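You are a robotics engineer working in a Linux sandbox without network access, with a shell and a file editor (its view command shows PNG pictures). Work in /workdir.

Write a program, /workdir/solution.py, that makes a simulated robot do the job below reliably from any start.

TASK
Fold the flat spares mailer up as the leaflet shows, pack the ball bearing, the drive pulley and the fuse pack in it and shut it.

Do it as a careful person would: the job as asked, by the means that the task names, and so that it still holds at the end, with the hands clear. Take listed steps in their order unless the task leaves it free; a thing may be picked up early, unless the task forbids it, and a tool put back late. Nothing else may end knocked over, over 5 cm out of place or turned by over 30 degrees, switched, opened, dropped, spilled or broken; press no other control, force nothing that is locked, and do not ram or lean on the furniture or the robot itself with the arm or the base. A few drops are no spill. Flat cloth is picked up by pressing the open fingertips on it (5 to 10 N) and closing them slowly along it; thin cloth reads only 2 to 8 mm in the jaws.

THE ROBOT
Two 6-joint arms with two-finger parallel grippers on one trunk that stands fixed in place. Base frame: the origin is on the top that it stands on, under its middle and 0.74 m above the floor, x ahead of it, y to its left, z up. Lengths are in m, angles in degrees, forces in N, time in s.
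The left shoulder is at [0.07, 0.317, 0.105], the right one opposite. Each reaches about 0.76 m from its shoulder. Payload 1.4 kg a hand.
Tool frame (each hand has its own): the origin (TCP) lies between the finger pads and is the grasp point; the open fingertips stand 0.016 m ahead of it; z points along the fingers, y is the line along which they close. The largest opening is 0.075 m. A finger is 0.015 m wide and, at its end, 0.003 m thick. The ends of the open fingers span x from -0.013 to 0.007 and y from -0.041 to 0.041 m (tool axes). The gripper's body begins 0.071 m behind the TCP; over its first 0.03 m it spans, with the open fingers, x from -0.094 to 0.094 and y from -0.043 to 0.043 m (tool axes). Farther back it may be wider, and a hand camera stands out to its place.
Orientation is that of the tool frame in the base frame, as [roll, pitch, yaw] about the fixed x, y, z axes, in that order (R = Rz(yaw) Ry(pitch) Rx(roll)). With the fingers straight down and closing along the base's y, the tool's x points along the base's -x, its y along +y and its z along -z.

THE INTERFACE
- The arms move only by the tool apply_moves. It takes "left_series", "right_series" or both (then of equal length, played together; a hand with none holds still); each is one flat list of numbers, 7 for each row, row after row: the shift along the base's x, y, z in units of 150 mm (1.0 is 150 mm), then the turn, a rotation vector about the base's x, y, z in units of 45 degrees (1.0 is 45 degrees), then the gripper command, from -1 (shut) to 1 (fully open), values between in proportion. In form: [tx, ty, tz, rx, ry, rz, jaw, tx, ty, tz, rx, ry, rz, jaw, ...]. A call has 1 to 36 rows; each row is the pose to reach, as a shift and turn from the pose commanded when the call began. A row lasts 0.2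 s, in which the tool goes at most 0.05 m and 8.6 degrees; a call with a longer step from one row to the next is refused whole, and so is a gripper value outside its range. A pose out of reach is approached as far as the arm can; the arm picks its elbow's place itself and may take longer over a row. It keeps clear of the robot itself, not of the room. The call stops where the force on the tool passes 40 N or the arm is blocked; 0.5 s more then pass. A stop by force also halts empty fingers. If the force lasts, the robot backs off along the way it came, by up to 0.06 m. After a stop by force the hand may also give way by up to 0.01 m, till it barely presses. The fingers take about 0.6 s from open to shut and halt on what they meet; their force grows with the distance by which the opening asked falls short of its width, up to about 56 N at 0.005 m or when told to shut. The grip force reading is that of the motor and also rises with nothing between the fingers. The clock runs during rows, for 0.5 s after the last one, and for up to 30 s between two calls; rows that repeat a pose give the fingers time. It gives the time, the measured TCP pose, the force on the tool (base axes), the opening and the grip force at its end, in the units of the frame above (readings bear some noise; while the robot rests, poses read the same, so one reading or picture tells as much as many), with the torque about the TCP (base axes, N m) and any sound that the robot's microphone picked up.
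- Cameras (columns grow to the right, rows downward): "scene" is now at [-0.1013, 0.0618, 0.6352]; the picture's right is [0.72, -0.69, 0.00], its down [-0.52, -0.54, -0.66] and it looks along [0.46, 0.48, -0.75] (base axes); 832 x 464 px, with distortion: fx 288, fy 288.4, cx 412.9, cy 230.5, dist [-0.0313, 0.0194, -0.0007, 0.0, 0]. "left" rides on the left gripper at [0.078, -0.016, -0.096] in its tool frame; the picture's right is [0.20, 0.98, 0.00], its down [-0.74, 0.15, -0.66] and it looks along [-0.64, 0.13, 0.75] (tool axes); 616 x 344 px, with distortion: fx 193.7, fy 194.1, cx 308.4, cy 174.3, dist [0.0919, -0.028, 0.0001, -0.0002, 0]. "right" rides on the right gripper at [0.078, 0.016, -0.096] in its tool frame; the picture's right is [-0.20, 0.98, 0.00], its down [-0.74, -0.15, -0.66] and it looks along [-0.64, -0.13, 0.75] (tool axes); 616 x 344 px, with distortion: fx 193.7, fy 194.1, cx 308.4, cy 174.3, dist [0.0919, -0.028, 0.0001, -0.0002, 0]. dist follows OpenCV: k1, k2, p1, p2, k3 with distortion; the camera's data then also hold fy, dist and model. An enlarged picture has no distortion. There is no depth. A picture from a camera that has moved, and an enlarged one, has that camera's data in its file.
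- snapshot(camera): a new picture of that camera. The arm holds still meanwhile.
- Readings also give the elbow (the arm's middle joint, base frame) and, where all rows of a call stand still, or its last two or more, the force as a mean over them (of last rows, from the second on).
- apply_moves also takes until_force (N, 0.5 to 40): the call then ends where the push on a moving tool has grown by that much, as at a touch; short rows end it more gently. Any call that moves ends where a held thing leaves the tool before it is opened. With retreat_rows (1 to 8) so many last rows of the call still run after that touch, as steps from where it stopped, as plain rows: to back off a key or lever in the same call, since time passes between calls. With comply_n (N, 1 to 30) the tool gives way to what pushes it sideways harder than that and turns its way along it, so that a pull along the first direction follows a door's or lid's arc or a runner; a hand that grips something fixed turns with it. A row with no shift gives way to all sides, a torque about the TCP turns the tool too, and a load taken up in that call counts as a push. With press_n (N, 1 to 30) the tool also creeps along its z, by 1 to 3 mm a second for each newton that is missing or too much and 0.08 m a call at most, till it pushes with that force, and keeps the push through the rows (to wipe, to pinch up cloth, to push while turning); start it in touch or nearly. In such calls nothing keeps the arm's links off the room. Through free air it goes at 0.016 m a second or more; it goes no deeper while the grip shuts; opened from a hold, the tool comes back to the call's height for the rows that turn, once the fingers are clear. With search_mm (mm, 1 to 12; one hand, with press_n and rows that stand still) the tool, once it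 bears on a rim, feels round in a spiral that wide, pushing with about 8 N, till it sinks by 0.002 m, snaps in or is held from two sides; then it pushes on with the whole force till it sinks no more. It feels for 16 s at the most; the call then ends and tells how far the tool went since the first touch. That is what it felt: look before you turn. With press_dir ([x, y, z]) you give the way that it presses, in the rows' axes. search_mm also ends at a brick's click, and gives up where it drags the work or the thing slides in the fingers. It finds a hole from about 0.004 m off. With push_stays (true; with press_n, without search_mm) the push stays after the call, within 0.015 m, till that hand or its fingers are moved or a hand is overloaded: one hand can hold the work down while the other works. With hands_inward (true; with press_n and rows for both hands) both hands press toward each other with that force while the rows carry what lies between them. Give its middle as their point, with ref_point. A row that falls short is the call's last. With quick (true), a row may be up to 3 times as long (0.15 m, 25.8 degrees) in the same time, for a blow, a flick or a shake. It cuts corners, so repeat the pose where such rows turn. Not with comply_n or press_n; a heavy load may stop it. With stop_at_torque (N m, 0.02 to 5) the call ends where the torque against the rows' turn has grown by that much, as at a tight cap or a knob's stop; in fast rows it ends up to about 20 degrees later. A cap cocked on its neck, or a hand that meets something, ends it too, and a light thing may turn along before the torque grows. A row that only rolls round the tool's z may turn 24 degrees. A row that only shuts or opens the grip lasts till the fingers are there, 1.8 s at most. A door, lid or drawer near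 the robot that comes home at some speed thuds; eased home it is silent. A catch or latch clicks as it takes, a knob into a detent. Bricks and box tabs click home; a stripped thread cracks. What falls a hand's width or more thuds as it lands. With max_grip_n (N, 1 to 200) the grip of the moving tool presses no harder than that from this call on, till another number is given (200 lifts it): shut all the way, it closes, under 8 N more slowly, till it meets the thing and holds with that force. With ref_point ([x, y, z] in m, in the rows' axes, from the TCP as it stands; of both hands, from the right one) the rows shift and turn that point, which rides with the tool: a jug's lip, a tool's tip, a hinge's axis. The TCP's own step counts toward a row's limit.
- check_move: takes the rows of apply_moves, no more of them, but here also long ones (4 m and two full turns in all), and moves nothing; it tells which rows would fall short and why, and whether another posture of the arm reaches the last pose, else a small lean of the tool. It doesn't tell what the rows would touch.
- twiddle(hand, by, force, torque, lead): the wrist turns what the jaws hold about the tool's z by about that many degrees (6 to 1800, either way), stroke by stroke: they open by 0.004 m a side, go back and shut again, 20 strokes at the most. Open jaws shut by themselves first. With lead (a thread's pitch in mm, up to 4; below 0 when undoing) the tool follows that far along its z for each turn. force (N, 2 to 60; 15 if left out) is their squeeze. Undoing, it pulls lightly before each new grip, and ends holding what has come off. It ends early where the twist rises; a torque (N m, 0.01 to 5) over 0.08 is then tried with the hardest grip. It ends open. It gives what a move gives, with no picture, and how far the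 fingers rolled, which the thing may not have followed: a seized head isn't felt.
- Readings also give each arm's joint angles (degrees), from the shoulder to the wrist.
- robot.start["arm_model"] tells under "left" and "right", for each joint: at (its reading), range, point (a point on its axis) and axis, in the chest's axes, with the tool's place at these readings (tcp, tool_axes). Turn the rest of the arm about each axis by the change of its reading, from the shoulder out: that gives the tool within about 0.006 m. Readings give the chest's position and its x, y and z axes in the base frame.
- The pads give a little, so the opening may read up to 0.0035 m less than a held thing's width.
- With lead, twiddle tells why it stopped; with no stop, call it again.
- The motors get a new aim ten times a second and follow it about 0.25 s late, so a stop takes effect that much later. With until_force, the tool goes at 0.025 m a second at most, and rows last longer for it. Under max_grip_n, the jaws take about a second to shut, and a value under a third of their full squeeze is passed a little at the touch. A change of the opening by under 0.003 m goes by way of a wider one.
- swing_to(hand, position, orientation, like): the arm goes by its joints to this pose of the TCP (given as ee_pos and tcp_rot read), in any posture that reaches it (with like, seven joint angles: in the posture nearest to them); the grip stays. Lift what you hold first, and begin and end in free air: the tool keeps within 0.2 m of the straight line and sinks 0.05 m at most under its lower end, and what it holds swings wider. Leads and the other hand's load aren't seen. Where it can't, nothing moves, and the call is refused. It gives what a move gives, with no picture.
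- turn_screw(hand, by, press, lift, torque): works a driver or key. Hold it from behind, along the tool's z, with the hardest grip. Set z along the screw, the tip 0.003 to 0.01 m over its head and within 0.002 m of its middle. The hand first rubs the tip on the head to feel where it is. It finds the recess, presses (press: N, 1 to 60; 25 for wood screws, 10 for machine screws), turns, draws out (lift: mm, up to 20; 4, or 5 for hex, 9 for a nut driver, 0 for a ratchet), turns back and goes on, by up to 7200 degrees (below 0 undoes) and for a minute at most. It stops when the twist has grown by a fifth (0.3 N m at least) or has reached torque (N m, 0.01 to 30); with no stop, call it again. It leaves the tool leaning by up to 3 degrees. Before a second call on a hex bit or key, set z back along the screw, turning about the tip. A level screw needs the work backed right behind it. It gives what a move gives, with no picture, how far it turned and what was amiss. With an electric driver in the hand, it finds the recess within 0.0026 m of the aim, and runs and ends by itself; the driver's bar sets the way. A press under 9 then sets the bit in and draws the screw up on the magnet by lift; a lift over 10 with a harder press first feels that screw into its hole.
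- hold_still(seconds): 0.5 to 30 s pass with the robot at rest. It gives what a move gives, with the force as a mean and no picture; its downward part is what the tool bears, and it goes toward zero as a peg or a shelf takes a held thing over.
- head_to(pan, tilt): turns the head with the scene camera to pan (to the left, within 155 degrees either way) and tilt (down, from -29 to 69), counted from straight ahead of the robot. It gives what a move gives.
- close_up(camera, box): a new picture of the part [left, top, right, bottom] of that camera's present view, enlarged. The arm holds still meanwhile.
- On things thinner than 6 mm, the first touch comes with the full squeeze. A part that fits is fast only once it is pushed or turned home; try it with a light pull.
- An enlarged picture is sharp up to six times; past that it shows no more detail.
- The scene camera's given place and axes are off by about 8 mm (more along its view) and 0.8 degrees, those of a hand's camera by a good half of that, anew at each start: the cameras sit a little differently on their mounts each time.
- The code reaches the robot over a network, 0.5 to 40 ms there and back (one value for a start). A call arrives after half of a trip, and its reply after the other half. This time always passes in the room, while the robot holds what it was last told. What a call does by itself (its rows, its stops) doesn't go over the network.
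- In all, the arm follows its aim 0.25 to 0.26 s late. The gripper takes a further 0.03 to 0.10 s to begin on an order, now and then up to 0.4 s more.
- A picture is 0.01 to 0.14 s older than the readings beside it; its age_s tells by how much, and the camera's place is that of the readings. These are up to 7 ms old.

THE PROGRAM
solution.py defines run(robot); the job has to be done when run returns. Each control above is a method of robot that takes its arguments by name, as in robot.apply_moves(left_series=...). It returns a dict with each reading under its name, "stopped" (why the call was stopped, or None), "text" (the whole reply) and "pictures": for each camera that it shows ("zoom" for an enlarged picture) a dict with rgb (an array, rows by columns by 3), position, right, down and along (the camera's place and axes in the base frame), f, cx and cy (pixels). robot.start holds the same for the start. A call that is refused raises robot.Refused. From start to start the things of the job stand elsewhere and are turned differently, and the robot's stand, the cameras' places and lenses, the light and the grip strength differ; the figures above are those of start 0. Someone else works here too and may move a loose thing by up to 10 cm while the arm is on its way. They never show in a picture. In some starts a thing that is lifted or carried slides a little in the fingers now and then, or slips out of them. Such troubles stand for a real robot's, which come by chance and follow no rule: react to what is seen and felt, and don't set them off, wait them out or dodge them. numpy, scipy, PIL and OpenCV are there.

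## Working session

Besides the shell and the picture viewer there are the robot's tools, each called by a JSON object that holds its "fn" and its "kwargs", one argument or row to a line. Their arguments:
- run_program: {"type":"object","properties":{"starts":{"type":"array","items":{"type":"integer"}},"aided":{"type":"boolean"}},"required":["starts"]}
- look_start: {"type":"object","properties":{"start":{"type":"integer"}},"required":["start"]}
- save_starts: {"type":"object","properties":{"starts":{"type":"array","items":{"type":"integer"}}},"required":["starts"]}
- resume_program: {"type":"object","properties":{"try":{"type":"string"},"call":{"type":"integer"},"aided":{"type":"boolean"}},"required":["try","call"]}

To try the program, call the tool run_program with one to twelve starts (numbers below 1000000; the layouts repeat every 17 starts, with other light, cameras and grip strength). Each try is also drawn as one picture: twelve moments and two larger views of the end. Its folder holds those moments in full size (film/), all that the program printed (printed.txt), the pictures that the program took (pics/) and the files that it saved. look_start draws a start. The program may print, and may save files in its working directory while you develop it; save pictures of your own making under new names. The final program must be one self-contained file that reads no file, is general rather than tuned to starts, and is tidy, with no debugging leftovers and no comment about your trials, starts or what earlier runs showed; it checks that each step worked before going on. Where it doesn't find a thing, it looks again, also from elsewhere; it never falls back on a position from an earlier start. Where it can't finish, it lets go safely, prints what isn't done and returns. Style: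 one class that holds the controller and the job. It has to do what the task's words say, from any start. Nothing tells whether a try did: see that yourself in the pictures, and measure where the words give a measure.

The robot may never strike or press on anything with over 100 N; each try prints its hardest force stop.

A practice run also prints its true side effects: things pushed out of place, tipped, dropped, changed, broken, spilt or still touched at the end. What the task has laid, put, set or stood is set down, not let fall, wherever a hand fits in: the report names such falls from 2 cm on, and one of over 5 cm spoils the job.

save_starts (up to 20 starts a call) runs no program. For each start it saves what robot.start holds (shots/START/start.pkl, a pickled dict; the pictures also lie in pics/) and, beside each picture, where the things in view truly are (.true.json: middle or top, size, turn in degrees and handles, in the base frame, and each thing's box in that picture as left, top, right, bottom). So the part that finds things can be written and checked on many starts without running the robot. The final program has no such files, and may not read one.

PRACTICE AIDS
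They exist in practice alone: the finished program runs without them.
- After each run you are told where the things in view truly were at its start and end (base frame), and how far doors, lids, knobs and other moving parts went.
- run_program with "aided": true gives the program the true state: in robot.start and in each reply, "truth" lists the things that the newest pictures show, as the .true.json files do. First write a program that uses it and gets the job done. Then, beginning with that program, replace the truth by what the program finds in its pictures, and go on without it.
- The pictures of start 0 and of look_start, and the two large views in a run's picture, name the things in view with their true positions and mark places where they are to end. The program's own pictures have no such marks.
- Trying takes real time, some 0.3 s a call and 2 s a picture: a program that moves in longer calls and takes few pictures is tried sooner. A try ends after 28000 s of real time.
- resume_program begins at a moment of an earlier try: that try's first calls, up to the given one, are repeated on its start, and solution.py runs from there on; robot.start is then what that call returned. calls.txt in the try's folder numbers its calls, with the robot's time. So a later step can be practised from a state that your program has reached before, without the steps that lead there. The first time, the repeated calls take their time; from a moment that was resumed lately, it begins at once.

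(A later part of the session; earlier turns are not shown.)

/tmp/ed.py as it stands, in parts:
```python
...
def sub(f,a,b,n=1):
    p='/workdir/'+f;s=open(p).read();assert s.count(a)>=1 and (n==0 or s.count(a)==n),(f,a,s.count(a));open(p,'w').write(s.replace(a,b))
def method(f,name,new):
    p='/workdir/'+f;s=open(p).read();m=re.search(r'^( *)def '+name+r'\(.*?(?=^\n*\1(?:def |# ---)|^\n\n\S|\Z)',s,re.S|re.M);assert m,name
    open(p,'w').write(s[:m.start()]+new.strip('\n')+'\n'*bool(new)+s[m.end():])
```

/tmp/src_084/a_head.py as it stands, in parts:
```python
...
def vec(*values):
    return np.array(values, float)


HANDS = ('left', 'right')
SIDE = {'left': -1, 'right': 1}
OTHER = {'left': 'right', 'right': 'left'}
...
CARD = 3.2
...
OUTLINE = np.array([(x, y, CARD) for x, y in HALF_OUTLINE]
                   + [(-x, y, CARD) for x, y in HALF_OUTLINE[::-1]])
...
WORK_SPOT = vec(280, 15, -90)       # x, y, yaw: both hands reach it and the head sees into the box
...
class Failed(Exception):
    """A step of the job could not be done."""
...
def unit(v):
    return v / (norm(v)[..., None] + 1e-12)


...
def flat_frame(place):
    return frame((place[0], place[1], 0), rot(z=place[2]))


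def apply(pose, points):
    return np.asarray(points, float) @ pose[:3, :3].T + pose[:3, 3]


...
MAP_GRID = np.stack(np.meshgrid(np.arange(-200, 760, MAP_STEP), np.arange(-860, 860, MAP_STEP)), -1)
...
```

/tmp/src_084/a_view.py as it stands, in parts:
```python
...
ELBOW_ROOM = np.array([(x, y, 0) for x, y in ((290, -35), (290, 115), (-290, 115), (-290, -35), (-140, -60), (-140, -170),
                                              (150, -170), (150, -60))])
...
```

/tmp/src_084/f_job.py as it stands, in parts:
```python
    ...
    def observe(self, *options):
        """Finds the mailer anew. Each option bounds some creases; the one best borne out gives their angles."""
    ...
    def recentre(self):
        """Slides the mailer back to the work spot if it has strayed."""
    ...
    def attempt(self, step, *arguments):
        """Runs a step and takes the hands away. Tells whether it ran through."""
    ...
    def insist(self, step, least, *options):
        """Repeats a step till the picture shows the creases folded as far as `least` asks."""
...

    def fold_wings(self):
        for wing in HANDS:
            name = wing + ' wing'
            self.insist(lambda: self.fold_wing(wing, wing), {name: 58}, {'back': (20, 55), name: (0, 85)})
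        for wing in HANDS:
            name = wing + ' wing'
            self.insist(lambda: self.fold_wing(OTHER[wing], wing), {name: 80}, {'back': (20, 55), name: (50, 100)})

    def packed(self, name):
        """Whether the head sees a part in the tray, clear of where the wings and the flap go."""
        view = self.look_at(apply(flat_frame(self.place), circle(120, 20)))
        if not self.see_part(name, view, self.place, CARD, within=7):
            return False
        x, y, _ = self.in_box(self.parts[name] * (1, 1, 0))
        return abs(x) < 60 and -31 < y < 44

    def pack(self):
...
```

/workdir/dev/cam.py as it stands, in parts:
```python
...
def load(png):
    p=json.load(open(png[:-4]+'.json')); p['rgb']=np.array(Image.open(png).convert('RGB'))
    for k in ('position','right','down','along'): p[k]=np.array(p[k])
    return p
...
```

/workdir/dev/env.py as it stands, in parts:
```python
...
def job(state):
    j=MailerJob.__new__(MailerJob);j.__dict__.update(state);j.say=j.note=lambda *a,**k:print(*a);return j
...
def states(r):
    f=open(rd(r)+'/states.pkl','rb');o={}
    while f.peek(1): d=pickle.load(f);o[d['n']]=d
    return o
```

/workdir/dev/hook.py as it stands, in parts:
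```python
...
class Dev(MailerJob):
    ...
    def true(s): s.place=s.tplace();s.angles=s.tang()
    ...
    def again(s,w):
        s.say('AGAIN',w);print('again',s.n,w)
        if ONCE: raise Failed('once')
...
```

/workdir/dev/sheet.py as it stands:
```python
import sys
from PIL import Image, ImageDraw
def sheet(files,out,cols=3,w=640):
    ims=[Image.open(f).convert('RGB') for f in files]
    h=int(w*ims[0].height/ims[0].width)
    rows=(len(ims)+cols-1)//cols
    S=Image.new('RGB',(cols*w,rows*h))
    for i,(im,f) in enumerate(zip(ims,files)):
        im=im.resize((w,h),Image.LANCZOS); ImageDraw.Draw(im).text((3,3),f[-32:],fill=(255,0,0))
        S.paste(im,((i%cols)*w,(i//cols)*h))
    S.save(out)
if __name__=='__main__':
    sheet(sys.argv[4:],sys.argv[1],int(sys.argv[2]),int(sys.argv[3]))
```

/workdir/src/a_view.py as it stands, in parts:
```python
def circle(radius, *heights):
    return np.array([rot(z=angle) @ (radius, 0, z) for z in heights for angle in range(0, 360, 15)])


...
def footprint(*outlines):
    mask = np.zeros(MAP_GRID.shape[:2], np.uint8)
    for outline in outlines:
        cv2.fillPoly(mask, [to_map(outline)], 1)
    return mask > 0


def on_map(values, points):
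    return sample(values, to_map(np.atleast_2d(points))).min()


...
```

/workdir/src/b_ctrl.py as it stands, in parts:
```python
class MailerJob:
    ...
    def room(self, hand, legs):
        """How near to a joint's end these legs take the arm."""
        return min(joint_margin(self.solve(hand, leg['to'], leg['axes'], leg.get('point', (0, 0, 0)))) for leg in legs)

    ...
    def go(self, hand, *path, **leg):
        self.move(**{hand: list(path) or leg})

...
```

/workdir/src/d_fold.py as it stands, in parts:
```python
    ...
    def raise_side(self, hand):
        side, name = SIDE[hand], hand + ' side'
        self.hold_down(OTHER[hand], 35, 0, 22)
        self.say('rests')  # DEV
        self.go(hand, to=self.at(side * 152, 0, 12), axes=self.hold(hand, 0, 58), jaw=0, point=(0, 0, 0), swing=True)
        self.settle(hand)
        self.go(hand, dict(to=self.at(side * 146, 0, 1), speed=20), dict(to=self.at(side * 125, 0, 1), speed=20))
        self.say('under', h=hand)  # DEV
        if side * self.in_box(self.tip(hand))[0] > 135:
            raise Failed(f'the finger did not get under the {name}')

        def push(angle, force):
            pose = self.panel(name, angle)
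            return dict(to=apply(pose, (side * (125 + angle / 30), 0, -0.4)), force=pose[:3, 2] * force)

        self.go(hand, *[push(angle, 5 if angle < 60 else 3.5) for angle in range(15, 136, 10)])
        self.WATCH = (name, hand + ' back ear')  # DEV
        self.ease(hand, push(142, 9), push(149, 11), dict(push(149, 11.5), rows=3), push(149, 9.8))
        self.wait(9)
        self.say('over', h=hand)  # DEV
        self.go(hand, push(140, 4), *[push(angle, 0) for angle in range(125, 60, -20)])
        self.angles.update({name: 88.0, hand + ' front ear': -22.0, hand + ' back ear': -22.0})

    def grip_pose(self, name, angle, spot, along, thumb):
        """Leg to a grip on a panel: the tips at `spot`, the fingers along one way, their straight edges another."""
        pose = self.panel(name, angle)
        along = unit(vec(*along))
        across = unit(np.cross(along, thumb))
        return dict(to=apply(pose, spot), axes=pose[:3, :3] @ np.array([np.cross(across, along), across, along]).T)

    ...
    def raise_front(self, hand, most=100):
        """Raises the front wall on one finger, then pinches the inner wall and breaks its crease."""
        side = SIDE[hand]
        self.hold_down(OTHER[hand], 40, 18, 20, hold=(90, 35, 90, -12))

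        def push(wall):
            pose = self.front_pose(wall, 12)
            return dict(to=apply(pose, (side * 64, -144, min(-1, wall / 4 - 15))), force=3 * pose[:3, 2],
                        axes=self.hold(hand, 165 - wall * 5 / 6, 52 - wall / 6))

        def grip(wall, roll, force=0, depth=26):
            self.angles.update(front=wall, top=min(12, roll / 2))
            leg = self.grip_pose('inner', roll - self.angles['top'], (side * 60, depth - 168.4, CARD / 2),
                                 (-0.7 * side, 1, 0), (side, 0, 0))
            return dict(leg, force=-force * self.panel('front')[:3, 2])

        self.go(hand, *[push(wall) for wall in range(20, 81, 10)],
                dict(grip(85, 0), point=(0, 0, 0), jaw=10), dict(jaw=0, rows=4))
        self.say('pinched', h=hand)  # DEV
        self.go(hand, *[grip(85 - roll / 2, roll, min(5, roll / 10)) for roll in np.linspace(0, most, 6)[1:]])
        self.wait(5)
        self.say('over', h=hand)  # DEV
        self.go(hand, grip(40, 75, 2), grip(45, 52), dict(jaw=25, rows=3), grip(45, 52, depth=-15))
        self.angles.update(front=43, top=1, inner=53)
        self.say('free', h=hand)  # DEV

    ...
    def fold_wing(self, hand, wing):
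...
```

```bash
cd /workdir; cat dev/hook.py; cat dev/mk.py; cat dev/x.py; cat dev/full.py; cat dev/ang.py; cat dev/tr.py
```

```text
import pickle,json,base64,zlib,time,traceback
np.set_printoptions(precision=1,suppress=True,linewidth=200)
W=dict;ONCE=True;L,R_='left','right'
class Dev(MailerJob):
    def __init__(s,robot):
        s.n=0;s.T={};super().__init__(robot)
        if STATE:
            d=pickle.loads(zlib.decompress(base64.b64decode(STATE)));s.__dict__.update(d)
            if s.overview: s.overview['rgb']=np.zeros((464,832,3),np.float32)
        s.tr(robot.start)
    def tr(s,r):
        for t in r.get('truth') or []: s.T[t['name'].replace('flat spares mailer ','')]=t
        N=[t['name'][19:] for t in r.get('truth') or []]
        if 'lid' in N and 'back wall' not in N and 'back wall' in s.T:
            t=s.T['lid'];d=vec(*t['centre'])-t['pivot'];s.T['back wall']['now']=float(np.degrees(np.arctan2(d[2],d@np.cross((0,0,1),t['axis'])))%360-t['now'])
    def call(s,c,**k):
        r=super().call(c,**k);s.n+=1;s.tr(r)
        if c=='apply_moves':
            for l in r['text'].split('\n'):
                if not l.startswith(('clock','left_','right_','chest','head','left joints','right joints','stops so far')): s.out(f'  >>{s.n} '+l[:200])
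        with open('log.jsonl','a') as f: f.write(json.dumps({'n':s.n,'c':c,'r':{k:v for k,v in r.items() if k not in('pictures','text','truth')},'T':s.T,**{k:{h:list(v) for h,v in getattr(s,k).items()} for k in('aim','command','way','force')}})+'\n')
        return r
    def out(s,l):
        if not QUIET: print(l)
        with open('say.txt','a') as f: f.write(l+'\n')
    def note(s,*a):
        with open('say.txt','a') as f: f.write(f'  ({s.n}) '+' '.join(' '.join(f'{x:.1f}' if isinstance(x,float) else str(x) for x in a).split())+'\n')
    def look(s,camera,box=None):
        v=super().look(camera,box)
        cv2.imwrite(f'v{s.n:03d}.png',v['rgb'][...,::-1].astype(np.uint8))
        pickle.dump({**v,'rgb':None,'camera':camera,'state':s.state()},open(f'v{s.n:03d}.pkl','wb'));return v
    def state(s):
        d={k:v for k,v in s.__dict__.items() if k!='robot'};d['reading']={k:v for k,v in s.reading.items() if k not in('pictures','text','truth','arm_model')}
        if s.overview: d['overview']={**s.overview,'rgb':None}
        return d
    NAMES={'front':'front wall','top':'wall top','inner':'inner wall','back':'back wall','flap':'lid flap','left wing':'left lid wing','right wing':'right lid wing'}
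    def tang(s): return {k:s.T[s.NAMES.get(k,k)]['now'] for k in CREASES}
    def traw(s):
        a=s.tang();P=np.array([apply(folding(k,a),(c[1],c[2],1.6)) for k,c in CREASES.items()]);Q=1e3*np.array([s.T[s.NAMES.get(k,k)]['pivot'] for k in CREASES])
        i=[0,1,2,3,4,5,6,7];m=s.T['flat spares mailer']
        return least_squares(lambda x:(apply(flat_frame(x),P[i])-Q[i])[:,:2].ravel(),[m['centre'][0]*1e3,m['centre'][1]*1e3,m['yaw']],loss='cauchy').x
    def tie(s): s.link=flat_frame(s.place)@np.linalg.inv(flat_frame(s.traw()))
    def tplace(s):
        f=s.link@flat_frame(s.traw());return vec(f[0,3],f[1,3],heading(f[:,0]))
    def true(s): s.place=s.tplace();s.angles=s.tang()
    FROM=0;PANEL='base'
    def ease(s,h,*path):
        if not s.T: return super().ease(h,*path)
        o='';name=s.PANEL
        for l in path:
            try: s.go(h,l)
            except Failed: s.say(o);raise
            p=s.box(s.tip(h));F=rot(z=-s.place[2])@s.reading[h+"_force"];a=s.tang();q=apply(np.linalg.inv(flat_frame(s.tplace())@folding(name,a)),s.tip(h))
            o+=f'{q[0]:.0f},{q[1]:.1f},{q[2]:.1f} F{F[0]:.0f},{F[1]:.0f},{F[2]:.0f} '+'/'.join(f'{a[k]:.0f}' for k in (s.WATCH or [name]))+' ;'+str(s.n)+' '
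        s.say(o)
    WATCH=()
    def again(s,w):
        s.say('AGAIN',w);print('again',s.n,w)
        if ONCE: raise Failed('once')
    def compare(s,ev,borne,place,angles,ranges):
        sh=lambda k:''.join(w[0] for w in k.split()) if ' ' in k else k
        if not s.T: return s.out(f'  obs {place} {ev:.0f} {borne:.2f} '+' '.join(f'{sh(k)}{angles[k]:.0f}' for k in ranges))
        t=s.tang();s.out(' '.join((f'  obs{s.n} {place} err{place-s.tplace()} {ev:.0f} {borne:.2f} '+' '.join(f'{sh(k)}={t[k]:.0f}{angles[k]-t[k]:+.0f}' for k in ranges)).split()))
    def observe(s,*r): o=super().observe(*r);s.keep();return o
    def where(s):
        s.out('  parts '+' '.join(f"{k[0]}{apply(np.linalg.inv(flat_frame(s.traw())),1e3*vec(*s.T[k]['centre']))}t{s.T[k]['tilt']}" for k in PARTS if k in s.T))
    def drawmap(s,name='map.png',extra=None):
        im=plan_view(s.overview,MAP_GRID,0)*.7;im[s.bare]+=(0,50,0);im[s.clear<0]+=(120,0,0);im[abs(s.inland-4)<3]=255
        if extra is not None: im[extra]+=(0,0,90)
        im=im.clip(0,255).astype(np.uint8)
        for p in s.parts.values(): cv2.circle(im,tuple(map(int,to_map(p))),7,(255,255,0),1)
        cv2.imwrite(name,im.transpose(1,0,2)[::-1,::-1,::-1])
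    def keep(s):
        with open('states.pkl','ab') as f: pickle.dump(s.state(),f)
    def track(s,h,miss,extra):
        I=lambda v:','.join(f'{x:.0f}' for x in rot(z=-s.place[2])@v)
        o=f'{s.n}: e{I(miss)} F{I(s.force[h])} '+('/'.join(f'{s.tang()[k]:.0f}' for k in s.WATCH) if s.T else '')
        s.out(o) if s.WATCH else s.note(o)
    def box(s,p): return apply(np.linalg.inv(flat_frame(s.place)),p)
    def pic(s,m=150,y0=-150,y1=150,z=60): return s.look_at([s.at(x,y,zz) for x in(-m,m) for y in(y0,y1) for zz in(0,z)])
    def say(s,*a,h=()):
        o=f'[{s.n}] '+' '.join(f'{x:.1f}' if isinstance(x,float) else str(x) for x in a)
        for k in ([h] if isinstance(h,str) else h if s.place is not None else ()): o+=f' {k[0]}:{s.box(s.tip(k))} F{np.round(rot(z=-s.place[2])@s.reading[k+"_force"]).astype(int)} o{s.opening(k):.0f}'
        m=s.T.get('flat spares mailer')
        if m: o+=f' | {m["centre"][0]*1e3:.0f},{m["centre"][1]*1e3:.0f},{m["centre"][2]*1e3:.0f},{m["yaw"]:.0f},{m["tilt"]} '+' '.join(''.join(w[0] for w in k.split())+f'={t["now"]:.0f}' for k,t in sorted(s.T.items()) if 'now' in t and abs(t['now']-getattr(s,'was',{}).get(k,0))>0.7)
        s.was={k:(t['now'] if abs(t['now']-getattr(s,'was',{}).get(k,0))>0.7 else getattr(s,'was',{}).get(k,0)) for k,t in s.T.items() if 'now' in t}
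        s.out(' '.join(o.split()).replace('[ ','[').replace(' ]',']'))
        with open('states.pkl','ab') as f: pickle.dump(s.state(),f)
def run(robot):
    s=Dev(robot)
    try: main(s)
    except Failed as e: s.say('FAILED',str(e)[:150],h=HANDS if s.place is not None else ());print('FAILED',s.n,str(e)[:100])
    s.say('end t=',s.reading['clock'])
import sys,glob,pickle,zlib,base64,os
# mk.py exp.py [run call]
s=''.join(open(f).read() for f in sorted(glob.glob('/workdir/src/[a-y]_*.py')));st=None
if len(sys.argv)>2:
    f=open(glob.glob(f'/workdir/runs/{sys.argv[2]}*')[0]+'/states.pkl','rb')
    while f.peek(1):
        d=pickle.load(f)
        if d['n']==int(sys.argv[3]): st=base64.b64encode(zlib.compress(pickle.dumps(d))).decode()
    assert st
open('/workdir/solution.py','w').write(s+open('/workdir/dev/hook.py').read()+open(sys.argv[1]).read()+f'\nFIRST={int(os.environ.get("FROM",0))}\nQUIET={bool(os.environ.get("Q"))}\nSTATE={st!r}\n')


ONCE=False
def main(s):
    s.grips_tried=[];s.fold_front()


ONCE=False
def main(s):
    s.FROM=FIRST;s.work()
    if s.T: s.where()
# ang.py run a b : true panel angles per call
exec(open('/workdir/dev/env.py').read())
for l in log(sys.argv[1]):
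    if int(sys.argv[2])<=l['n']<=int(sys.argv[3]):
        T=l['T'];m=T['flat spares mailer']
        print(l['n'],(1e3*vec(*m['centre'])).round(),m['yaw'],m['tilt'],' '.join(''.join(w[0] for w in k.split())+f'={t["now"]:.0f}' for k,t in sorted(T.items()) if 'now' in t))
exec(open('/workdir/dev/env.py').read())
# tr.py run from to : per call forces and tips
r=sys.argv[1];st=states(r);j=job(st[min(st,key=lambda n:abs(n-int(sys.argv[3])))])
for l in log(r):
    if int(sys.argv[2])<=l['n']<=int(sys.argv[3]) and 'left_force' in l['r']:
        m=l['T'].get('flat spares mailer',{})
        j.reading=l['r']
        for k in('aim','command','way','force'): setattr(j,k,{h:vec(*v) for h,v in l[k].items()})
        B=lambda p:apply(np.linalg.inv(flat_frame(j.place)),p)
        print(l['n'],l['r']['clock'],*[f"{h[0]} aim{B(j.target(h)[:3,3])} tip{B(j.tip(h))} F{np.round(rot(z=-j.place[2])@l['r'][h+'_force']).astype(int)} q{j.joints(h).round().astype(int)} c{j.command[h].round().astype(int)}" for h in (sys.argv[4:] or HANDS)])
```

```bash
cd /workdir; grep -n "JOINT_MIN\|JOINT_MAX\|WORK_SPOT\|HEAD_POSE\|STANDING_SIDES =\|CALIBRATION_POSES" -A0 src/a_head.py; grep -n "CALIBRATION_POSES" -A3 src/a_head.py; cat dev/env.py; grep -l "missed" runs/08*/say.txt runs/07[89]*/say.txt; cat > /tmp/w.py <<'E'
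exec(open('/workdir/dev/env.py').read())
s=job(states('084_start20')[385]);s.errors={h:np.zeros(18) for h in HANDS}
for place in ((280,15,-90),(265,-5,-90),(295,40,-90)):
  s.place=vec(*place)
  for back in (32,38):
    s.angles['back']=back
    for wing in HANDS:
      hand=OTHER[wing];name=wing+' wing';x=SIDE[wing]*104;o=f'{place} {back} {wing[0]}: '
      for y in (157,170,185):
        def grip(angle, slant, out=0):
            along = unit(vec(-np.sign(x), -np.sign(y) * slant, 0))
            return s.grip_pose(name, angle, vec(x, y, CARD / 2) - out * along, along, (0, -np.sign(y), 0))
        o+=f'y{y} '+'/'.join(f'{s.room(hand,[grip(a,-.17),grip(a,-.17,38*(a<100))]):.0f}' for a in (76,86,96,156))+'  '
      print(o)
E
python3 /tmp/w.py
```

```text
28:JOINT_MIN = vec(-148, -88, 2, -88, -88, -118)
29:JOINT_MAX = vec(148, 118, 175, 88, 88, 118)
--
75:STANDING_SIDES = {hand + ' side': (55, 95) for hand in HANDS}
--
77:WORK_SPOT = vec(280, 15, -90)       # x, y, yaw: both hands reach it and the head sees into the box
78:HEAD_POSE = dict(pan=10.0, tilt=58.0)
--
80:CALIBRATION_POSES = [(120, 0, 70, 50, 15, 60), (100, -50, 70, -15, 10, 60), (120, -20, 80, 0, 35, 90),
--
180:    return forward(hand, q.clip(JOINT_MIN + 0.2, JOINT_MAX - 0.2)) @ frame(-TCP_TO_TIP)
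--
201:    return min((q - JOINT_MIN).min(), (JOINT_MAX - q).min())
80:CALIBRATION_POSES = [(120, 0, 70, 50, 15, 60), (100, -50, 70, -15, 10, 60), (120, -20, 80, 0, 35, 90),
81-                     (150, 50, 70, 25, 50, 90), (140, 60, 120, 60, 40, 80), (130, 110, 100, 90, 20, 45),
82-                     (120, 170, 90, 120, 25, 70), (120, 50, 50, 125, 15, 80)]
83-
import pickle,json,time,sys,glob
exec(''.join(open(f).read() for f in sorted(glob.glob('/workdir/src/[a-y]_*.py'))))
np.set_printoptions(precision=1,suppress=True,linewidth=200)
def rd(r): return glob.glob(f'/workdir/runs/{r}*')[0]
def log(r): return [json.loads(l) for l in open(rd(r)+'/log.jsonl')]
def job(state):
    j=MailerJob.__new__(MailerJob);j.__dict__.update(state);j.say=j.note=lambda *a,**k:print(*a);return j
def view(r,n):
    v=pickle.load(open(rd(r)+f'/v{n:03d}.pkl','rb'));v['rgb']=cv2.imread(rd(r)+f'/v{n:03d}.png')[...,::-1].astype(np.float32);return v,job(v['state'])
def states(r):
    f=open(rd(r)+'/states.pkl','rb');o={}
    while f.peek(1): d=pickle.load(f);o[d['n']]=d
    return o
runs/083_start12/say.txt
runs/084_start20/say.txt
(280, 15, -90) 32 l: y157 -18/24/46/44  y170 -18/21/44/47  y185 -17/18/42/50  
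(280, 15, -90) 32 r: y157 3/31/50/43  y170 -18/30/48/46  y185 -17/27/47/49  
(280, 15, -90) 38 l: y157 -18/32/52/39  y170 -17/30/51/42  y185 -16/28/50/46  
(280, 15, -90) 38 r: y157 12/38/53/39  y170 10/37/54/42  y185 6/35/54/45  
(265, -5, -90) 32 l: y157 -20/29/48/42  y170 -19/27/47/45  y185 -19/25/45/48  
(265, -5, -90) 32 r: y157 -20/27/47/42  y170 -19/25/46/45  y185 -19/23/44/48  
(265, -5, -90) 38 l: y157 8/35/52/37  y170 5/34/52/40  y185 -20/32/52/43  
(265, -5, -90) 38 r: y157 2/33/51/37  y170 -19/32/52/40  y185 -18/30/51/44  
(295, 40, -90) 32 l: y157 -17/-7/41/47  y170 -17/-7/39/50  y185 -16/-6/36/53  
(295, 40, -90) 32 r: y157 14/36/53/45  y170 11/35/51/45  y185 6/33/50/45  
(295, 40, -90) 38 l: y157 -16/24/49/42  y170 -16/21/47/45  y185 -15/-9/45/48  
(295, 40, -90) 38 r: y157 21/43/55/40  y170 20/42/56/43  y185 17/40/57/46  
```

```bash
cd /workdir; cat dev/ed.py; python3 - <<'E'
exec(open('/workdir/dev/ed.py').read())
method('f_job.py','insist','''    def insist(self, step, least, ranges):
        """Repeats a step till it has bent the creases and the picture shows them folded as far as `least` asks."""
        def folded():
            return all(self.angles[name] >= angle for name, angle in least.items())

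        if folded(): return  # DEV
        for tries in range(4):
            if tries: self.again(list(least))  # DEV
            self.recentre()
            self.attempt(step)
            bent = folded()
            self.observe(ranges)
            if bent and folded():
                return
        raise Failed(f'the {" or the ".join(least)} does not stay folded')
''')
method('f_job.py','fold_wings','''    def fold_wings(self):
        def begin():
            self.insist(lambda: self.fold_wing(wing, wing), {name: 58}, {'back': (20, 55), name: (0, 85)})

        def finish():
            if self.angles[name] < 50:
                begin()
            self.fold_wing(OTHER[wing], wing)

        wings = {wing: wing + ' wing' for wing in HANDS}
        for wing, name in wings.items():
            begin()
        for wing, name in wings.items():
            self.angles[name] = min(self.angles[name], 72)
            self.insist(finish, {name: 80}, {'back': (20, 55), name: (40, 100)})
''')
sub('d_fold.py',"""        self.go(hand, push(140, 4), *[push(angle, 0) for angle in range(125, 60, -20)])
        self.angles.update({name: 88.0, hand + ' front ear': -22.0, hand + ' back ear': -22.0})
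""","""        self.angles.update({name: 88.0, hand + ' front ear': -22.0, hand + ' back ear': -22.0})
        self.go(hand, push(140, 4), *[push(angle, 0) for angle in range(125, 60, -20)])
""")
sub('d_fold.py',"""        self.go(hand, grip(40, 75, 2), grip(45, 52), dict(jaw=25, rows=3), grip(45, 52, depth=-15))
        self.angles.update(front=43, top=1, inner=53)
""","""        way_out = grip(40, 75, 2), grip(45, 52), dict(jaw=25, rows=3), grip(45, 52, depth=-15)
        self.angles.update(front=43, top=1, inner=53)
        self.go(hand, *way_out)
""")
E
grep -h "obs.*[lr]w=" runs/084_*/say.txt runs/083_*/say.txt | sed 's/.*err[^]]*]//' | awk '{print $1,$3,$4}' | tr '\n' ';' | cut -c1-2500; cat /tmp/spots.err; wc -l /tmp/spotsC.txt; sed -n 1,200p src/a_track.py
```

```text
import re,sys
def sub(f,a,b,n=1):
    p='/workdir/'+f;s=open(p).read();assert s.count(a)>=1 and (n==0 or s.count(a)==n),(f,a,s.count(a));open(p,'w').write(s.replace(a,b))
def method(f,name,new):
    p='/workdir/'+f;s=open(p).read();m=re.search(r'^( *)def '+name+r'\(.*?(?=^\n*\1(?:def |# ---)|^\n\n\S|\Z)',s,re.S|re.M);assert m,name
    open(p,'w').write(s[:m.start()]+new.strip('\n')+'\n'*bool(new)+s[m.end():])
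196 back=34-1 lw=68-1;198 back=33+0 rw=68-1;192 back=32-1 lw=91-2;189 back=32-2 rw=91-2;187 back=36-1 lw=68-2;193 back=34-1 rw=68-1;183 back=33-2 lw=91-2;184 back=32-2 rw=90-2;196 back=41-1 lw=66-2;202 back=38-0 rw=68-1;196 back=37-1 lw=66+36;189 back=35-2 rw=88-2;206 back=36+1 lw=68-0;206 back=35+1 rw=69-1;199 back=32+0 lw=89-2;200 back=32-1 rw=90-2;187 back=37-1 lw=69-1;198 back=34-0 rw=68-1;186 back=34-1 lw=91-2;182 back=33-2 rw=91-2;193 back=38-0 lw=68-1;196 back=36+0 rw=68-1;187 back=33-1 lw=90-2;188 back=33-2 rw=91-2;199 back=35-1 lw=68-1;203 back=34+1 rw=68-1;194 back=33-0 lw=90-2;199 back=33-1 rw=90-2;190 back=36+0 lw=68-1;194 back=34+0 rw=68-1;193 back=33-1 lw=91-1;190 back=33-2 rw=91-2;183 back=36+1 lw=68-1;189 back=35+2 rw=68-1;185 back=33+1 lw=89-2;186 back=33-0 rw=90-1;191 back=37-2 lw=68-2;188 back=35-0 rw=69-2;174 back=34-2 lw=86+8;174 back=33-2 rw=86-2;200 back=36-1 lw=68-2;201 back=34-0 rw=68-1;190 back=33-1 lw=86-2;192 back=33-3 rw=87-2;181 back=37-2 lw=69-2;189 back=36-1 rw=68-1;182 back=34-2 lw=87-2;175 back=33-3 rw=87-1;191 back=37-2 lw=68-2;195 back=34-2 rw=69-2;188 back=33-3 lw=87-2;180 back=32-4 rw=87+14;203 back=37-0 lw=68-1;207 back=36+1 rw=68-1;194 back=34-0 lw=86-1;194 back=33-1 rw=85-2;195 back=37-2 lw=68-2;197 back=34-1 rw=68-1;190 back=33-2 lw=86-2;190 back=32-3 rw=86-2;185 back=37-1 lw=68-1;184 back=35+1 rw=68-1;184 back=33+0 lw=85-2;189 back=32-1 rw=85-2;190 back=36-2 lw=68-2;195 back=34-1 rw=65-1;189 back=33-2 lw=86-2;188 back=33-3 rw=85-2;194 back=37-1 lw=68-1;196 back=34+1 rw=67-1;188 back=33-0 lw=86-1;188 back=33-2 rw=85-1;
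36 /tmp/spotsC.txt
def panel_edges(name):
    """Points and directions along a panel's cut edges, in the flat blank."""
    points, directions = along_polygon(np.array([(x, y, CARD / 2) for x, y in PANELS[name]]), 4)
    cut = np.ones(len(points), bool)
    for child, (parent, x, y, outward) in CREASES.items():
        if name in (child, parent):
            cut &= abs((points - (x, y, 0)) @ rot(z=outward)[:, 0]) > 0.8
    if name == 'base':
        return points, directions, cut, np.zeros(len(points), bool)
    _, x, y, outward = CREASES[name]
    return points, directions, cut, abs((points - (x, y, 0)) @ rot(z=outward)[:, 0]) < 0.8


EDGES = {name: panel_edges(name) for name in PANELS}
HULLS = {name: ConvexHull(corners).equations for name, corners in PANELS.items()}


def mailer_edges(angles, eye, hide=True):
    """The mailer's edges as seen from `eye`, in the box frame: points, directions and which are in sight."""
    poses = {name: folding(name, angles) for name in PANELS}
    eyes = {name: (eye - pose[:3, 3]) @ pose[:3, :3] for name, pose in poses.items()}
    parts = []
    for name, (points, directions, cut, crease) in EDGES.items():
        outward, angle = directions @ rot(z=90), angles.get(name, 0)
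        shows_cut = ((eyes[name] - points) * outward).sum(1, keepdims=True) > 0
        face = np.where(shows_cut | crease[:, None], 0, vec(0, 0, np.sign(eyes[name][2]) * CARD / 2))
        shows_crease = (name in MIDDLE_PANELS and angle > 30
                        and min(unit(eyes[panel])[2] for panel in (name, CREASES[name][0])) < -0.3)
        parts.append((apply(poses[name], points + face), directions @ poses[name][:3, :3].T,
                      cut | crease & shows_crease, np.full(len(points), name)))
    points, directions, seen, owners = map(np.concatenate, zip(*parts))
    for name, pose in poses.items() if hide else ():
        local = (points - pose[:3, 3]) @ pose[:3, :3]
        depth = (CARD / 2 - local[:, 2]) * np.sign(eyes[name][2])
        crossing = local + (eyes[name] - local) * (depth / (abs(depth) + abs(eyes[name][2])))[:, None]
        inside = (crossing[:, :2] @ HULLS[name][:, :2].T + HULLS[name][:, 2]).max(1) < 0
        seen &= ~(inside & (depth > 0.3) & (owners != name))
    return points, directions, seen


def edge_maps(view):
    """How clearly the picture shows an edge, from 0 to 1, for eight headings of its normal."""
    light = np.log(cv2.GaussianBlur(view['rgb'], (0, 0), 1) + 25)
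    light = np.dstack([light.mean(-1), 1.5 * (light[..., 0] - light[..., 2])])
    down, right = np.gradient(light, axis=(0, 1))
    power = np.array([cv2.GaussianBlur(((right * np.cos(a) + down * np.sin(a)) ** 2).sum(-1), (0, 0), 1.3)
                      for a in np.arange(8) * np.pi / 8])
    return (power / (power + max(10 * np.median(power), 3e-4))).astype(np.float32), power


def normal_bins(normals):
    return np.round(np.arctan2(normals[:, 1], normals[:, 0]) * 8 / np.pi).astype(int) % 8


def fit_mailer(view, place, angles, ranges, slide=36):
    """Fits the part-folded mailer's place and creases to a picture.

    The creases in `ranges` are searched between their bounds, the others are only trimmed. Gives
    the weight of the evidence, the share of the edges that the picture bears out, the place and the angles.
    """
    sharp, power = edge_maps(view)
    ridges = sharp * power / (maximum_filter(power, (1, 7, 7)) + 1e-9)
    size = vec(*sharp.shape[:0:-1]) - 1

    def edges_in_view(place, angles):
        camera = np.linalg.inv(flat_frame(place)) @ view['pose']
        points, directions, seen = mailer_edges(angles, camera[:3, 3])
        pixels, normals = edge_normals(view, points, directions, camera)
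        weights = seen * in_picture(view, pixels) * norm(project(view, points + directions, camera) - pixels)
        return points, pixels, normals, weights

    def support(pixels, normals, weights):
        columns, rows = np.moveaxis(np.round(pixels.clip(0, size)).astype(int), -1, 0)
        return (soft[normal_bins(normals), rows, columns] - 0.2) @ weights

    def best_place(place, angles, slide, step):
        points, _, normals, weights = edges_in_view(place, angles)
        used, steps = weights > 0, np.arange(-slide, slide + 0.1, step)
        shifts = np.array([(x, y, 0) for x in steps for y in steps])
        scores = np.array([support(project(view, apply(flat_frame(place + (0, 0, turn)), points[used])
                                           + shifts[:, None]), normals[used], weights[used]) for turn in steps / 2.5])
        turn, shift = np.unravel_index(scores.argmax(), scores.shape)
        return place + shifts[shift] + (0, 0, steps[turn] / 2.5)

    angles = {**angles, **{name: np.clip(angles[name], *bounds) for name, bounds in ranges.items()}}
    for reach, step in ((slide, 4), (6, 1.5)):
        soft = gaussian_filter(ridges, (0, 0.6 * step, 0.6 * step))
        place = best_place(place, angles, reach, step)
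        for name, (low, high) in ranges.items():
            angles[name] = max(np.arange(low, high + 0.1, 2.5),
                               key=lambda angle: support(*edges_in_view(place, {**angles, name: angle})[1:]))

    first = x = np.append(place, list(angles.values()))
    spread = np.append((20, 20, 10), [4 + np.ptp(ranges.get(name, 0)) / 5 for name in angles])
    for reach in (6, 4, 3):
        _, pixels, normals, weights = edges_in_view(x[:3], dict(zip(angles, x[3:])))
        offsets = np.arange(-reach, reach + 0.1, 0.25)
        line = pixels[:, None] + offsets[:, None] * normals[:, None]
        where = [normal_bins(normals)[:, None] + 0 * offsets, line[..., 1], line[..., 0]]
        peaks = map_coordinates(power, where, order=1).argmax(1)
        clear = map_coordinates(sharp, where, order=1).max(1)
        good = (weights > 0) & (clear > 0.35) & (abs(offsets[peaks]) < reach)
        edges = pixels + offsets[peaks, None] * normals
        eye = apply(np.linalg.inv(flat_frame(x)), view['pose'][:3, 3])

        def misfit(x):
            points = apply(flat_frame(x), mailer_edges(dict(zip(angles, x[3:])), eye, hide=False)[0])
            gaps = ((project(view, points) - edges) * normals).sum(1) * np.sqrt(weights) * clear
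            return np.append(gaps[good], 2 * (x - first) / spread)

        x = least_squares(misfit, x, loss='soft_l1', x_scale=spread, max_nfev=4).x
    evidence = weights @ (clear * np.exp(-offsets[peaks] ** 2 / 8) - 0.45)
    return evidence, weights @ (clear > 0.4) / (weights.sum() + 1e-6), x[:3], dict(zip(angles, x[3:]))

Traceback (most recent call last):
  File "<stdin>", line 2, in <module>
  File "<string>", line 5, in method
FileNotFoundError: [Errno 2] No such file or directory: '/workdir/f_job.py'
```

```bash
cd /workdir; sed -i "s#p='/workdir/'+f;#p='/workdir/'+('' if '/' in f else 'src/')+f;#" dev/ed.py; python3 - <<'E'
exec(open('/workdir/dev/ed.py').read())
method('f_job.py','insist','''    def insist(self, step, least, ranges):
        """Repeats a step till it has bent the creases and the picture shows them folded as far as `least` asks."""
        def folded():
            return all(self.angles[name] >= angle for name, angle in least.items())

        if folded(): return  # DEV
        for tries in range(4):
            if tries: self.again(list(least))  # DEV
            self.recentre()
            self.attempt(step)
            bent = folded()
            self.observe(ranges)
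            if bent and folded():
                return
        raise Failed(f'the {" or the ".join(least)} does not stay folded')
''')
method('f_job.py','fold_wings','''    def fold_wings(self):
        def begin():
            self.insist(lambda: self.fold_wing(wing, wing), {name: 58}, {'back': (20, 55), name: (0, 85)})

        def finish():
            if self.angles[name] < 50:
                begin()
            self.fold_wing(OTHER[wing], wing)

        wings = {wing: wing + ' wing' for wing in HANDS}
        for wing, name in wings.items():
            begin()
        for wing, name in wings.items():
            self.angles[name] = min(self.angles[name], 72)
            self.insist(finish, {name: 80}, {'back': (20, 55), name: (40, 100)})
''')
sub('d_fold.py',"""        self.go(hand, push(140, 4), *[push(angle, 0) for angle in range(125, 60, -20)])
        self.angles.update({name: 88.0, hand + ' front ear': -22.0, hand + ' back ear': -22.0})
""","""        self.angles.update({name: 88.0, hand + ' front ear': -22.0, hand + ' back ear': -22.0})
        self.go(hand, push(140, 4), *[push(angle, 0) for angle in range(125, 60, -20)])
""")
sub('d_fold.py',"""        self.go(hand, grip(40, 75, 2), grip(45, 52), dict(jaw=25, rows=3), grip(45, 52, depth=-15))
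        self.angles.update(front=43, top=1, inner=53)
""","""        way_out = grip(40, 75, 2), grip(45, 52), dict(jaw=25, rows=3), grip(45, 52, depth=-15)
        self.angles.update(front=43, top=1, inner=53)
        self.go(hand, *way_out)
""")
E
python3 dev/best.py /tmp/spotsC.txt; ls /tmp/spots*; python3 dev/best.py /tmp/spotsA.txt /tmp/spotsB.txt; ls shots | tr '\n' ' '
```

```text
calib 240,90,-88:(12,-1,22) 240,110,-88:(8,7,13) 220,90,-88:(12,6,12) 260,90,-88:(11,-8,35) 260,110,-88:(8,-9,28) 220,70,-81:(12,1,8) 220,70,-88:(12,-13,18)
pry 240,110,-74:(12,27,41) 220,90,-74:(12,19,45) 220,110,-74:(12,31,36) 240,110,-81:(12,23,36) 260,110,-81:(12,18,45) 240,110,-88:(12,13,37) 260,110,-88:(12,13,45)
sideL 260,110,-88:(12,13,32) 240,110,-88:(11,13,18) 240,90,-88:(12,-1,15) 260,110,-81:(12,18,13) 260,90,-88:(12,-7,32) 260,90,-81:(12,3,10) 240,70,-88:(12,-13,17)
sideR 220,110,-88:(12,19,45) 240,110,-88:(12,10,45) 220,90,-88:(12,6,45) 220,70,-81:(12,1,45) 220,90,-81:(12,1,45) 220,110,-81:(12,0,45) 240,90,-88:(12,-1,45)
earbR 220,90,-88:(12,7,21) 220,70,-74:(5,2,26) 220,90,-81:(12,2,34) 240,110,-81:(7,1,21) 220,90,-74:(5,5,16) 220,110,-81:(11,14,16) 240,90,-81:(10,-2,38)
earfR 260,110,-81:(7,18,34) 260,90,-81:(9,18,32) 260,70,-81:(7,10,34) 260,90,-74:(2,18,26) 260,110,-74:(3,18,24) 260,110,-88:(12,23,22) 260,70,-74:(1,18,34)
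earbL 220,70,-74:(12,31,45) 220,90,-81:(12,30,45) 220,90,-74:(12,51,45) 220,110,-74:(12,58,45) 240,70,-74:(12,31,45) 240,90,-74:(12,38,45) 240,110,-81:(9,38,45)
earfL 220,70,-81:(12,10,28) 240,70,-81:(12,10,32) 220,70,-74:(12,17,21) 240,70,-74:(12,1,35) 240,90,-74:(9,1,26) 260,70,-81:(12,1,37) 220,90,-74:(11,17,18)
/tmp/spots.err
/tmp/spotsA.txt
/tmp/spotsB.txt
/tmp/spotsC.txt
sides 240,110,-95:(10,3,27) 260,110,-95:(10,3,40) 240,110,-88:(11,10,18) 240,95,-88:(12,4,16) 220,110,-95:(9,3,14) 240,80,-88:(12,-4,15) 260,95,-88:(12,-8,32)
ears 240,65,-81:(8,1,24) 260,95,-88:(3,1,21) 240,65,-74:(0,0,32) 240,80,-81:(9,6,18) 240,80,-74:(1,0,33) 220,65,-74:(4,7,16) 240,95,-81:(7,4,15)
frontR 260,95,-74:(7,18,38) 260,110,-74:(9,18,35) 260,80,-74:(5,18,44) 240,50,-74:(6,13,28) 240,65,-74:(9,28,27) 240,80,-74:(11,38,27) 260,65,-74:(2,18,45)
frontL 260,50,-74:(7,13,24) 260,65,-67:(8,18,17) 240,50,-74:(8,13,15) 260,35,-74:(9,-2,14) 260,65,-74:(6,18,14) 260,80,-67:(6,17,9) 240,50,-81:(5,-10,12)
backR 170,120,-70:(12,-58,1) 170,120,-80:(12,-66,3) 170,90,-80:(12,-67,7) 170,120,-100:(12,-68,8) 170,120,-90:(12,-70,7) 195,90,-80:(12,-70,17) 170,30,-70:(12,-71,38)
backL 245,60,-70:(6,24,45) 245,90,-70:(6,25,45) 220,90,-80:(3,17,45) 195,60,-80:(4,3,45) 220,90,-70:(1,50,45) 220,60,-80:(9,2,45) 220,60,-70:(0,26,45)
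wing1 170,30,-90:(8,30,45) 170,0,-90:(10,23,45) 195,0,-100:(5,18,45) 195,60,-90:(4,9,45) 170,0,-100:(2,34,45) 195,30,-90:(8,5,45) 170,60,-90:(1,27,45)
wing2 170,60,-80:(12,38,45) 170,90,-80:(12,58,45) 170,120,-90:(12,60,45) 170,120,-80:(10,60,45) 195,60,-80:(12,31,45) 195,60,-70:(9,28,45) 195,90,-90:(12,33,45)
shutR 195,0,-100:(12,-16,5) 195,120,-100:(-1,-16,3) 195,30,-100:(11,-17,2) 170,120,-70:(-1,-18,1) 195,60,-100:(6,-18,1) 195,90,-100:(2,-18,1) 170,0,-90:(-3,-17,-1)
shutL 220,30,-80:(12,47,40) 245,30,-80:(12,22,45) 220,60,-90:(7,36,40) 245,0,-80:(12,23,39) 245,60,-80:(12,21,42) 220,30,-90:(6,37,45) 245,0,-90:(12,14,39)
0 1 10 11 12 13 14 15 16 2 3 4 5 6 7 8 9 
```

```bash
cd /workdir; ls shots/12 shots/12/pics runs/083_start12 | head -40 | tr '\n' ' '; python3 dev/sheet.py /tmp/l12.png 2 700 shots/12/pics/*scene*.png runs/083_start12/map.png; cat dev/lay.py; python3 - <<'E'
import json,glob
for i in range(17):
    f=glob.glob(f'/workdir/shots/{i}/pics/*scene*.true.json')[0];T=json.load(open(f));T=T if isinstance(T,list) else T.get('things',T)
    print(i,[(t['name'][:14],[round(1e3*x) for x in (t.get('centre') or t.get('top') or [0,0])[:2]]) for t in T if not t['name'].startswith(('flat sp','ball','drive','fuse'))][:8])
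E
```

```text
runs/083_start12: calls.txt film film.png log.jsonl map.png pics printed.txt say.txt solution.py states.pkl v006.pkl v006.png v007.pkl v007.png v008.pkl v008.png v009.pkl v009.png v010.pkl v010.png v011.pkl v011.png v013.pkl v013.png v015.pkl v015.png v018.pkl v018.png v022.pkl v022.png v025.pkl v025.png v029.pkl v029.png v030.pkl v030.png v034.pkl v034.png v057.pkl exec(open('/workdir/dev/env.py').read())
def shot(i,cam='scene'):
    st=pickle.load(open(f'/workdir/shots/{i}/start.pkl','rb'));p=st['pictures'][cam]
    pose=frame(1e3*vec(*p['position']),np.array([p[k] for k in('right','down','along')]).T)
    T={}
    for c in('scene','left','right'):
        t=json.load(open(f'/workdir/shots/{i}/pics/000_{c}.true.json'));t=t['things'] if 'things' in t else t
        for x in (t if isinstance(t,list) else [dict(v,name=k) for k,v in t.items()]): T[x['name']]=x
    return dict(rgb=np.asarray(p['rgb'],np.float32),told=pose,pose=pose,focal=vec(p['f'],p.get('fy',p['f'])),centre=vec(p['cx'],p['cy']),dist=p.get('dist',(0,0))),T,st
if __name__=='__main__':
    ims=[]
    for i in range(17):
        v,T,st=shot(i);im=plan_view(v,MAP_GRID,3).astype(np.uint8)
        cv2.polylines(im,[to_map(apply(flat_frame(WORK_SPOT),OUTLINE))],True,(255,255,0))
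        for k,c in(('ball bearing',(255,0,0)),('drive pulley',(0,80,255)),('fuse pack',(0,255,0))):
            if k in T: cv2.circle(im,tuple(map(int,to_map(1e3*vec(*T[k].get('centre',T[k].get('middle')))))),10,c,2)
        im=np.ascontiguousarray(im.transpose(1,0,2)[::-1,::-1]);cv2.putText(im,str(i),(4,20),0,.7,(255,255,255),2);ims.append(im)
    ims+=[0*im]*3
    cv2.imwrite('/workdir/view/a.png',np.vstack([np.hstack(ims[k:k+4]) for k in range(0,20,4)])[...,::-1])
0 [('leaflet', [-41, 591])]
1 []
2 [('leaflet', [94, 650])]
3 []
4 []
5 [('leaflet', [48, 646])]
6 []
7 []
8 [('leaflet', [51, 662])]
9 [('leaflet', [-7, 663])]
10 []
11 []
12 [('leaflet', [454, -246]), ('parts carton', [487, 530]), ('parts bin', [475, 530])]
13 []
14 []
15 []
16 []
```

View /tmp/l12.png

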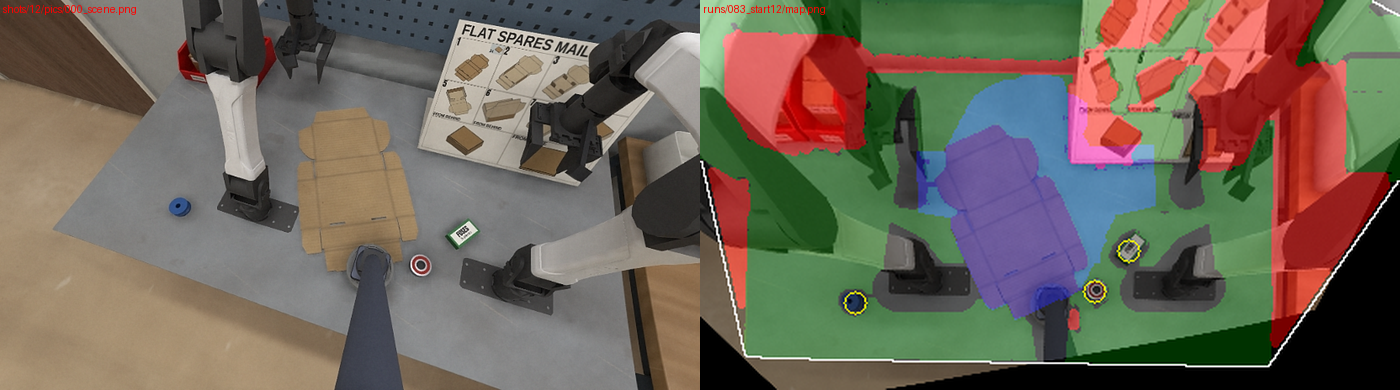

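```bash
cd /workdir; sed -n 52,94p src/a_view.py; cat > /tmp/c.py <<'E'
exec(open('/workdir/dev/env.py').read())
ims=[]
for d in sorted(glob.glob('/workdir/runs/08[34]*')+glob.glob('/workdir/runs/07[678]*'),key=lambda d:int(d.split('start')[1])%17):
    r=d.split('/')[-1]
    try: st=states(r)
    except Exception: continue
    s=job(st[max(st)])
    if getattr(s,'clear',None) is None: continue
    G=MAP_GRID;far=(abs(G[...,0]-400)<100)
    print(r,int(r.split('start')[1])%17,s.spot,[int((s.clear[far&(abs(G[...,1]-y)<110)]<0).sum()) for y in(110,-110)],int(on_map(s.inland,vec(280,15))),end=' ; ')
E
python3 /tmp/c.py
```

```text
def arm_shadow(view, joints):
    """The part of the map that the arms and the mast hide from the head, or stand on."""
    rods = [(*MAST, 50)]
    for hand, q in joints.items():
        pivots, _, pose = arm_chain(hand, q)
        foot = ARM_BASE[hand] * (1, 1, 0)
        rods += [(foot - (15, 70, 0), foot - (15, -70, 0), 55), (foot, pivots[1], 60), (pivots[1], pivots[2], 60),
                 (pivots[2], pivots[3], 70), (pivots[3], pivots[4], 60), (pivots[4], apply(pose, (-44, 0, -90)), 80),
                 (pivots[4], apply(pose, (80, 0, -110)), 35), (pivots[4], pose[:3, 3], 55)]
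    rays = unit(np.dstack([MAP_GRID, np.zeros(MAP_GRID.shape[:2])]) - view['pose'][:3, 3])
    hidden = np.zeros(rays.shape[:2], bool)
    for a, b, radius in rods:
        for ball in np.linspace(a, b, 9) - view['pose'][:3, 3]:
            hidden |= rays @ ball > np.sqrt(max(ball @ ball - radius ** 2, 0))
    return hidden


def footprint(*outlines):
    mask = np.zeros(MAP_GRID.shape[:2], np.uint8)
    for outline in outlines:
        cv2.fillPoly(mask, [to_map(outline)], 1)
    return mask > 0


def on_map(values, points):
    return sample(values, to_map(np.atleast_2d(points))).min()


def distance_from(mask):
    return MAP_STEP * cv2.distanceTransform((~mask).astype(np.uint8), cv2.DIST_L2, 5)


def bare_bench(plans, rim):
    """Wide patches where any of the plans is smooth and of the colour that they show on `rim`."""
    logs = [np.log(cv2.GaussianBlur(plan, (0, 0), 1) + 12) for plan, _ in plans]
    usual = np.median(np.vstack([light[seen & rim] for light, (_, seen) in zip(logs, plans)]), 0)
    bare = np.zeros(rim.shape, bool)
    for light, (_, seen) in zip(logs, plans):
        off, slope = light - usual, np.hypot(*np.gradient(light.mean(-1)))
        bare |= seen & (np.ptp(off, axis=-1) < 0.16) & (abs(off.mean(-1)) < 0.6) & (slope < 0.035)
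    _, labels, stats, _ = cv2.connectedComponentsWithStats((distance_from(~bare) > 14).astype(np.uint8))
    return bare & (distance_from((labels > 0) & (stats[labels, cv2.CC_STAT_AREA] > 500)) < 20)

084_start34 0 [280.  15. -90.] [0, 0] 212 ; 076_start0 0 [280.  15. -90.] [0, 0] 204 ; 078_start17 0 [280.  15. -90.] [0, 0] 204 ; 077_start0 0 [280.  15. -90.] [0, 0] 204 ; 083_start18 1 [280.  15. -90.] [0, 0] 164 ; 084_start35 1 [280.  15. -90.] [0, 0] 164 ; 078_start18 1 [280.  15. -90.] [0, 0] 164 ; 076_start1 1 [280.  15. -90.] [0, 0] 159 ; 084_start36 2 [280.  15. -90.] [0, 0] 216 ; 078_start19 2 [280.  15. -90.] [0, 0] 212 ; 083_start20 3 [280.  15. -90.] [0, 0] 112 ; 084_start20 3 [280.  15. -90.] [0, 0] 116 ; 084_start37 3 [280.  15. -90.] [0, 0] 116 ; 078_start20 3 [280.  15. -90.] [0, 0] 112 ; 083_start4 4 [280.  15. -90.] [0, 0] 168 ; 084_start5 5 [280.  15. -90.] [0, 0] 212 ; 083_start5 5 [280.  15. -90.] [0, 0] 212 ; 084_start40 6 [280.  15. -90.] [0, 0] 124 ; 078_start23 6 [280.  15. -90.] [0, 0] 116 ; 076_start6 6 [280.  15. -90.] [0, 0] 120 ; 084_start41 7 [280.  15. -90.] [0, 0] 216 ; 078_start24 7 [280.  15. -90.] [0, 0] 212 ; 083_start8 8 [280.  15. -90.] [0, 0] 204 ; 083_start9 9 [280.  15. -90.] [0, 0] 212 ; 084_start44 10 [280.  15. -90.] [0, 274] 218 ; 076_start10 10 [280.  15. -90.] [0, 0] 159 ; 078_start27 10 [280.  15. -90.] [0, 83] 196 ; 083_start28 11 [280.  15. -90.] [0, 0] 201 ; 084_start28 11 [280.  15. -90.] [0, 0] 201 ; 078_start28 11 [280.  15. -90.] [0, 0] 201 ; 083_start12 12 [277.5  30.  -88.3] [0, 1408] 420 ; 084_start13 13 [280.  15. -90.] [0, 0] 212 ; 083_start13 13 [280.  15. -90.] [0, 0] 216 ; 084_start14 14 [280.  15. -90.] [0, 0] 168 ; 083_start14 14 [280.  15. -90.] [0, 0] 164 ; 083_start15 15 [280.  15. -90.] [0, 0] 220 ; 083_start16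 16 [280.  15. -90.] [0, 0] 224 ; 
```

```bash
cd /workdir; python3 dev/sheet.py /tmp/l10.png 2 700 runs/084_start44/v009.png runs/084_start44/map.png runs/078_start27/map.png $(ls runs/084_start44/film/* | sed -n 7p); cat >> /tmp/c.py <<'E'
print()
for r in('084_start44','078_start27','083_start12'):
    st=states(r);s=job(st[max(st)]);pose=flat_frame(WORK_SPOT)
    print(r,(s.clear[footprint(apply(pose, OUTLINE), apply(pose, ELBOW_ROOM))] < 10).sum(),s.clear[footprint(apply(pose,circle(200,0)))].min(),(s.clear[footprint(apply(pose,circle(200,0)))]<0).sum(),on_map(s.clear,WORK_SPOT))
E
python3 /tmp/c.py | tail -3
```

```text
084_start44 1004 -10.0 40 188.32558
078_start27 475 -10.0 23 184.96437
083_start12 1208 -10.0 608 102.77518
```

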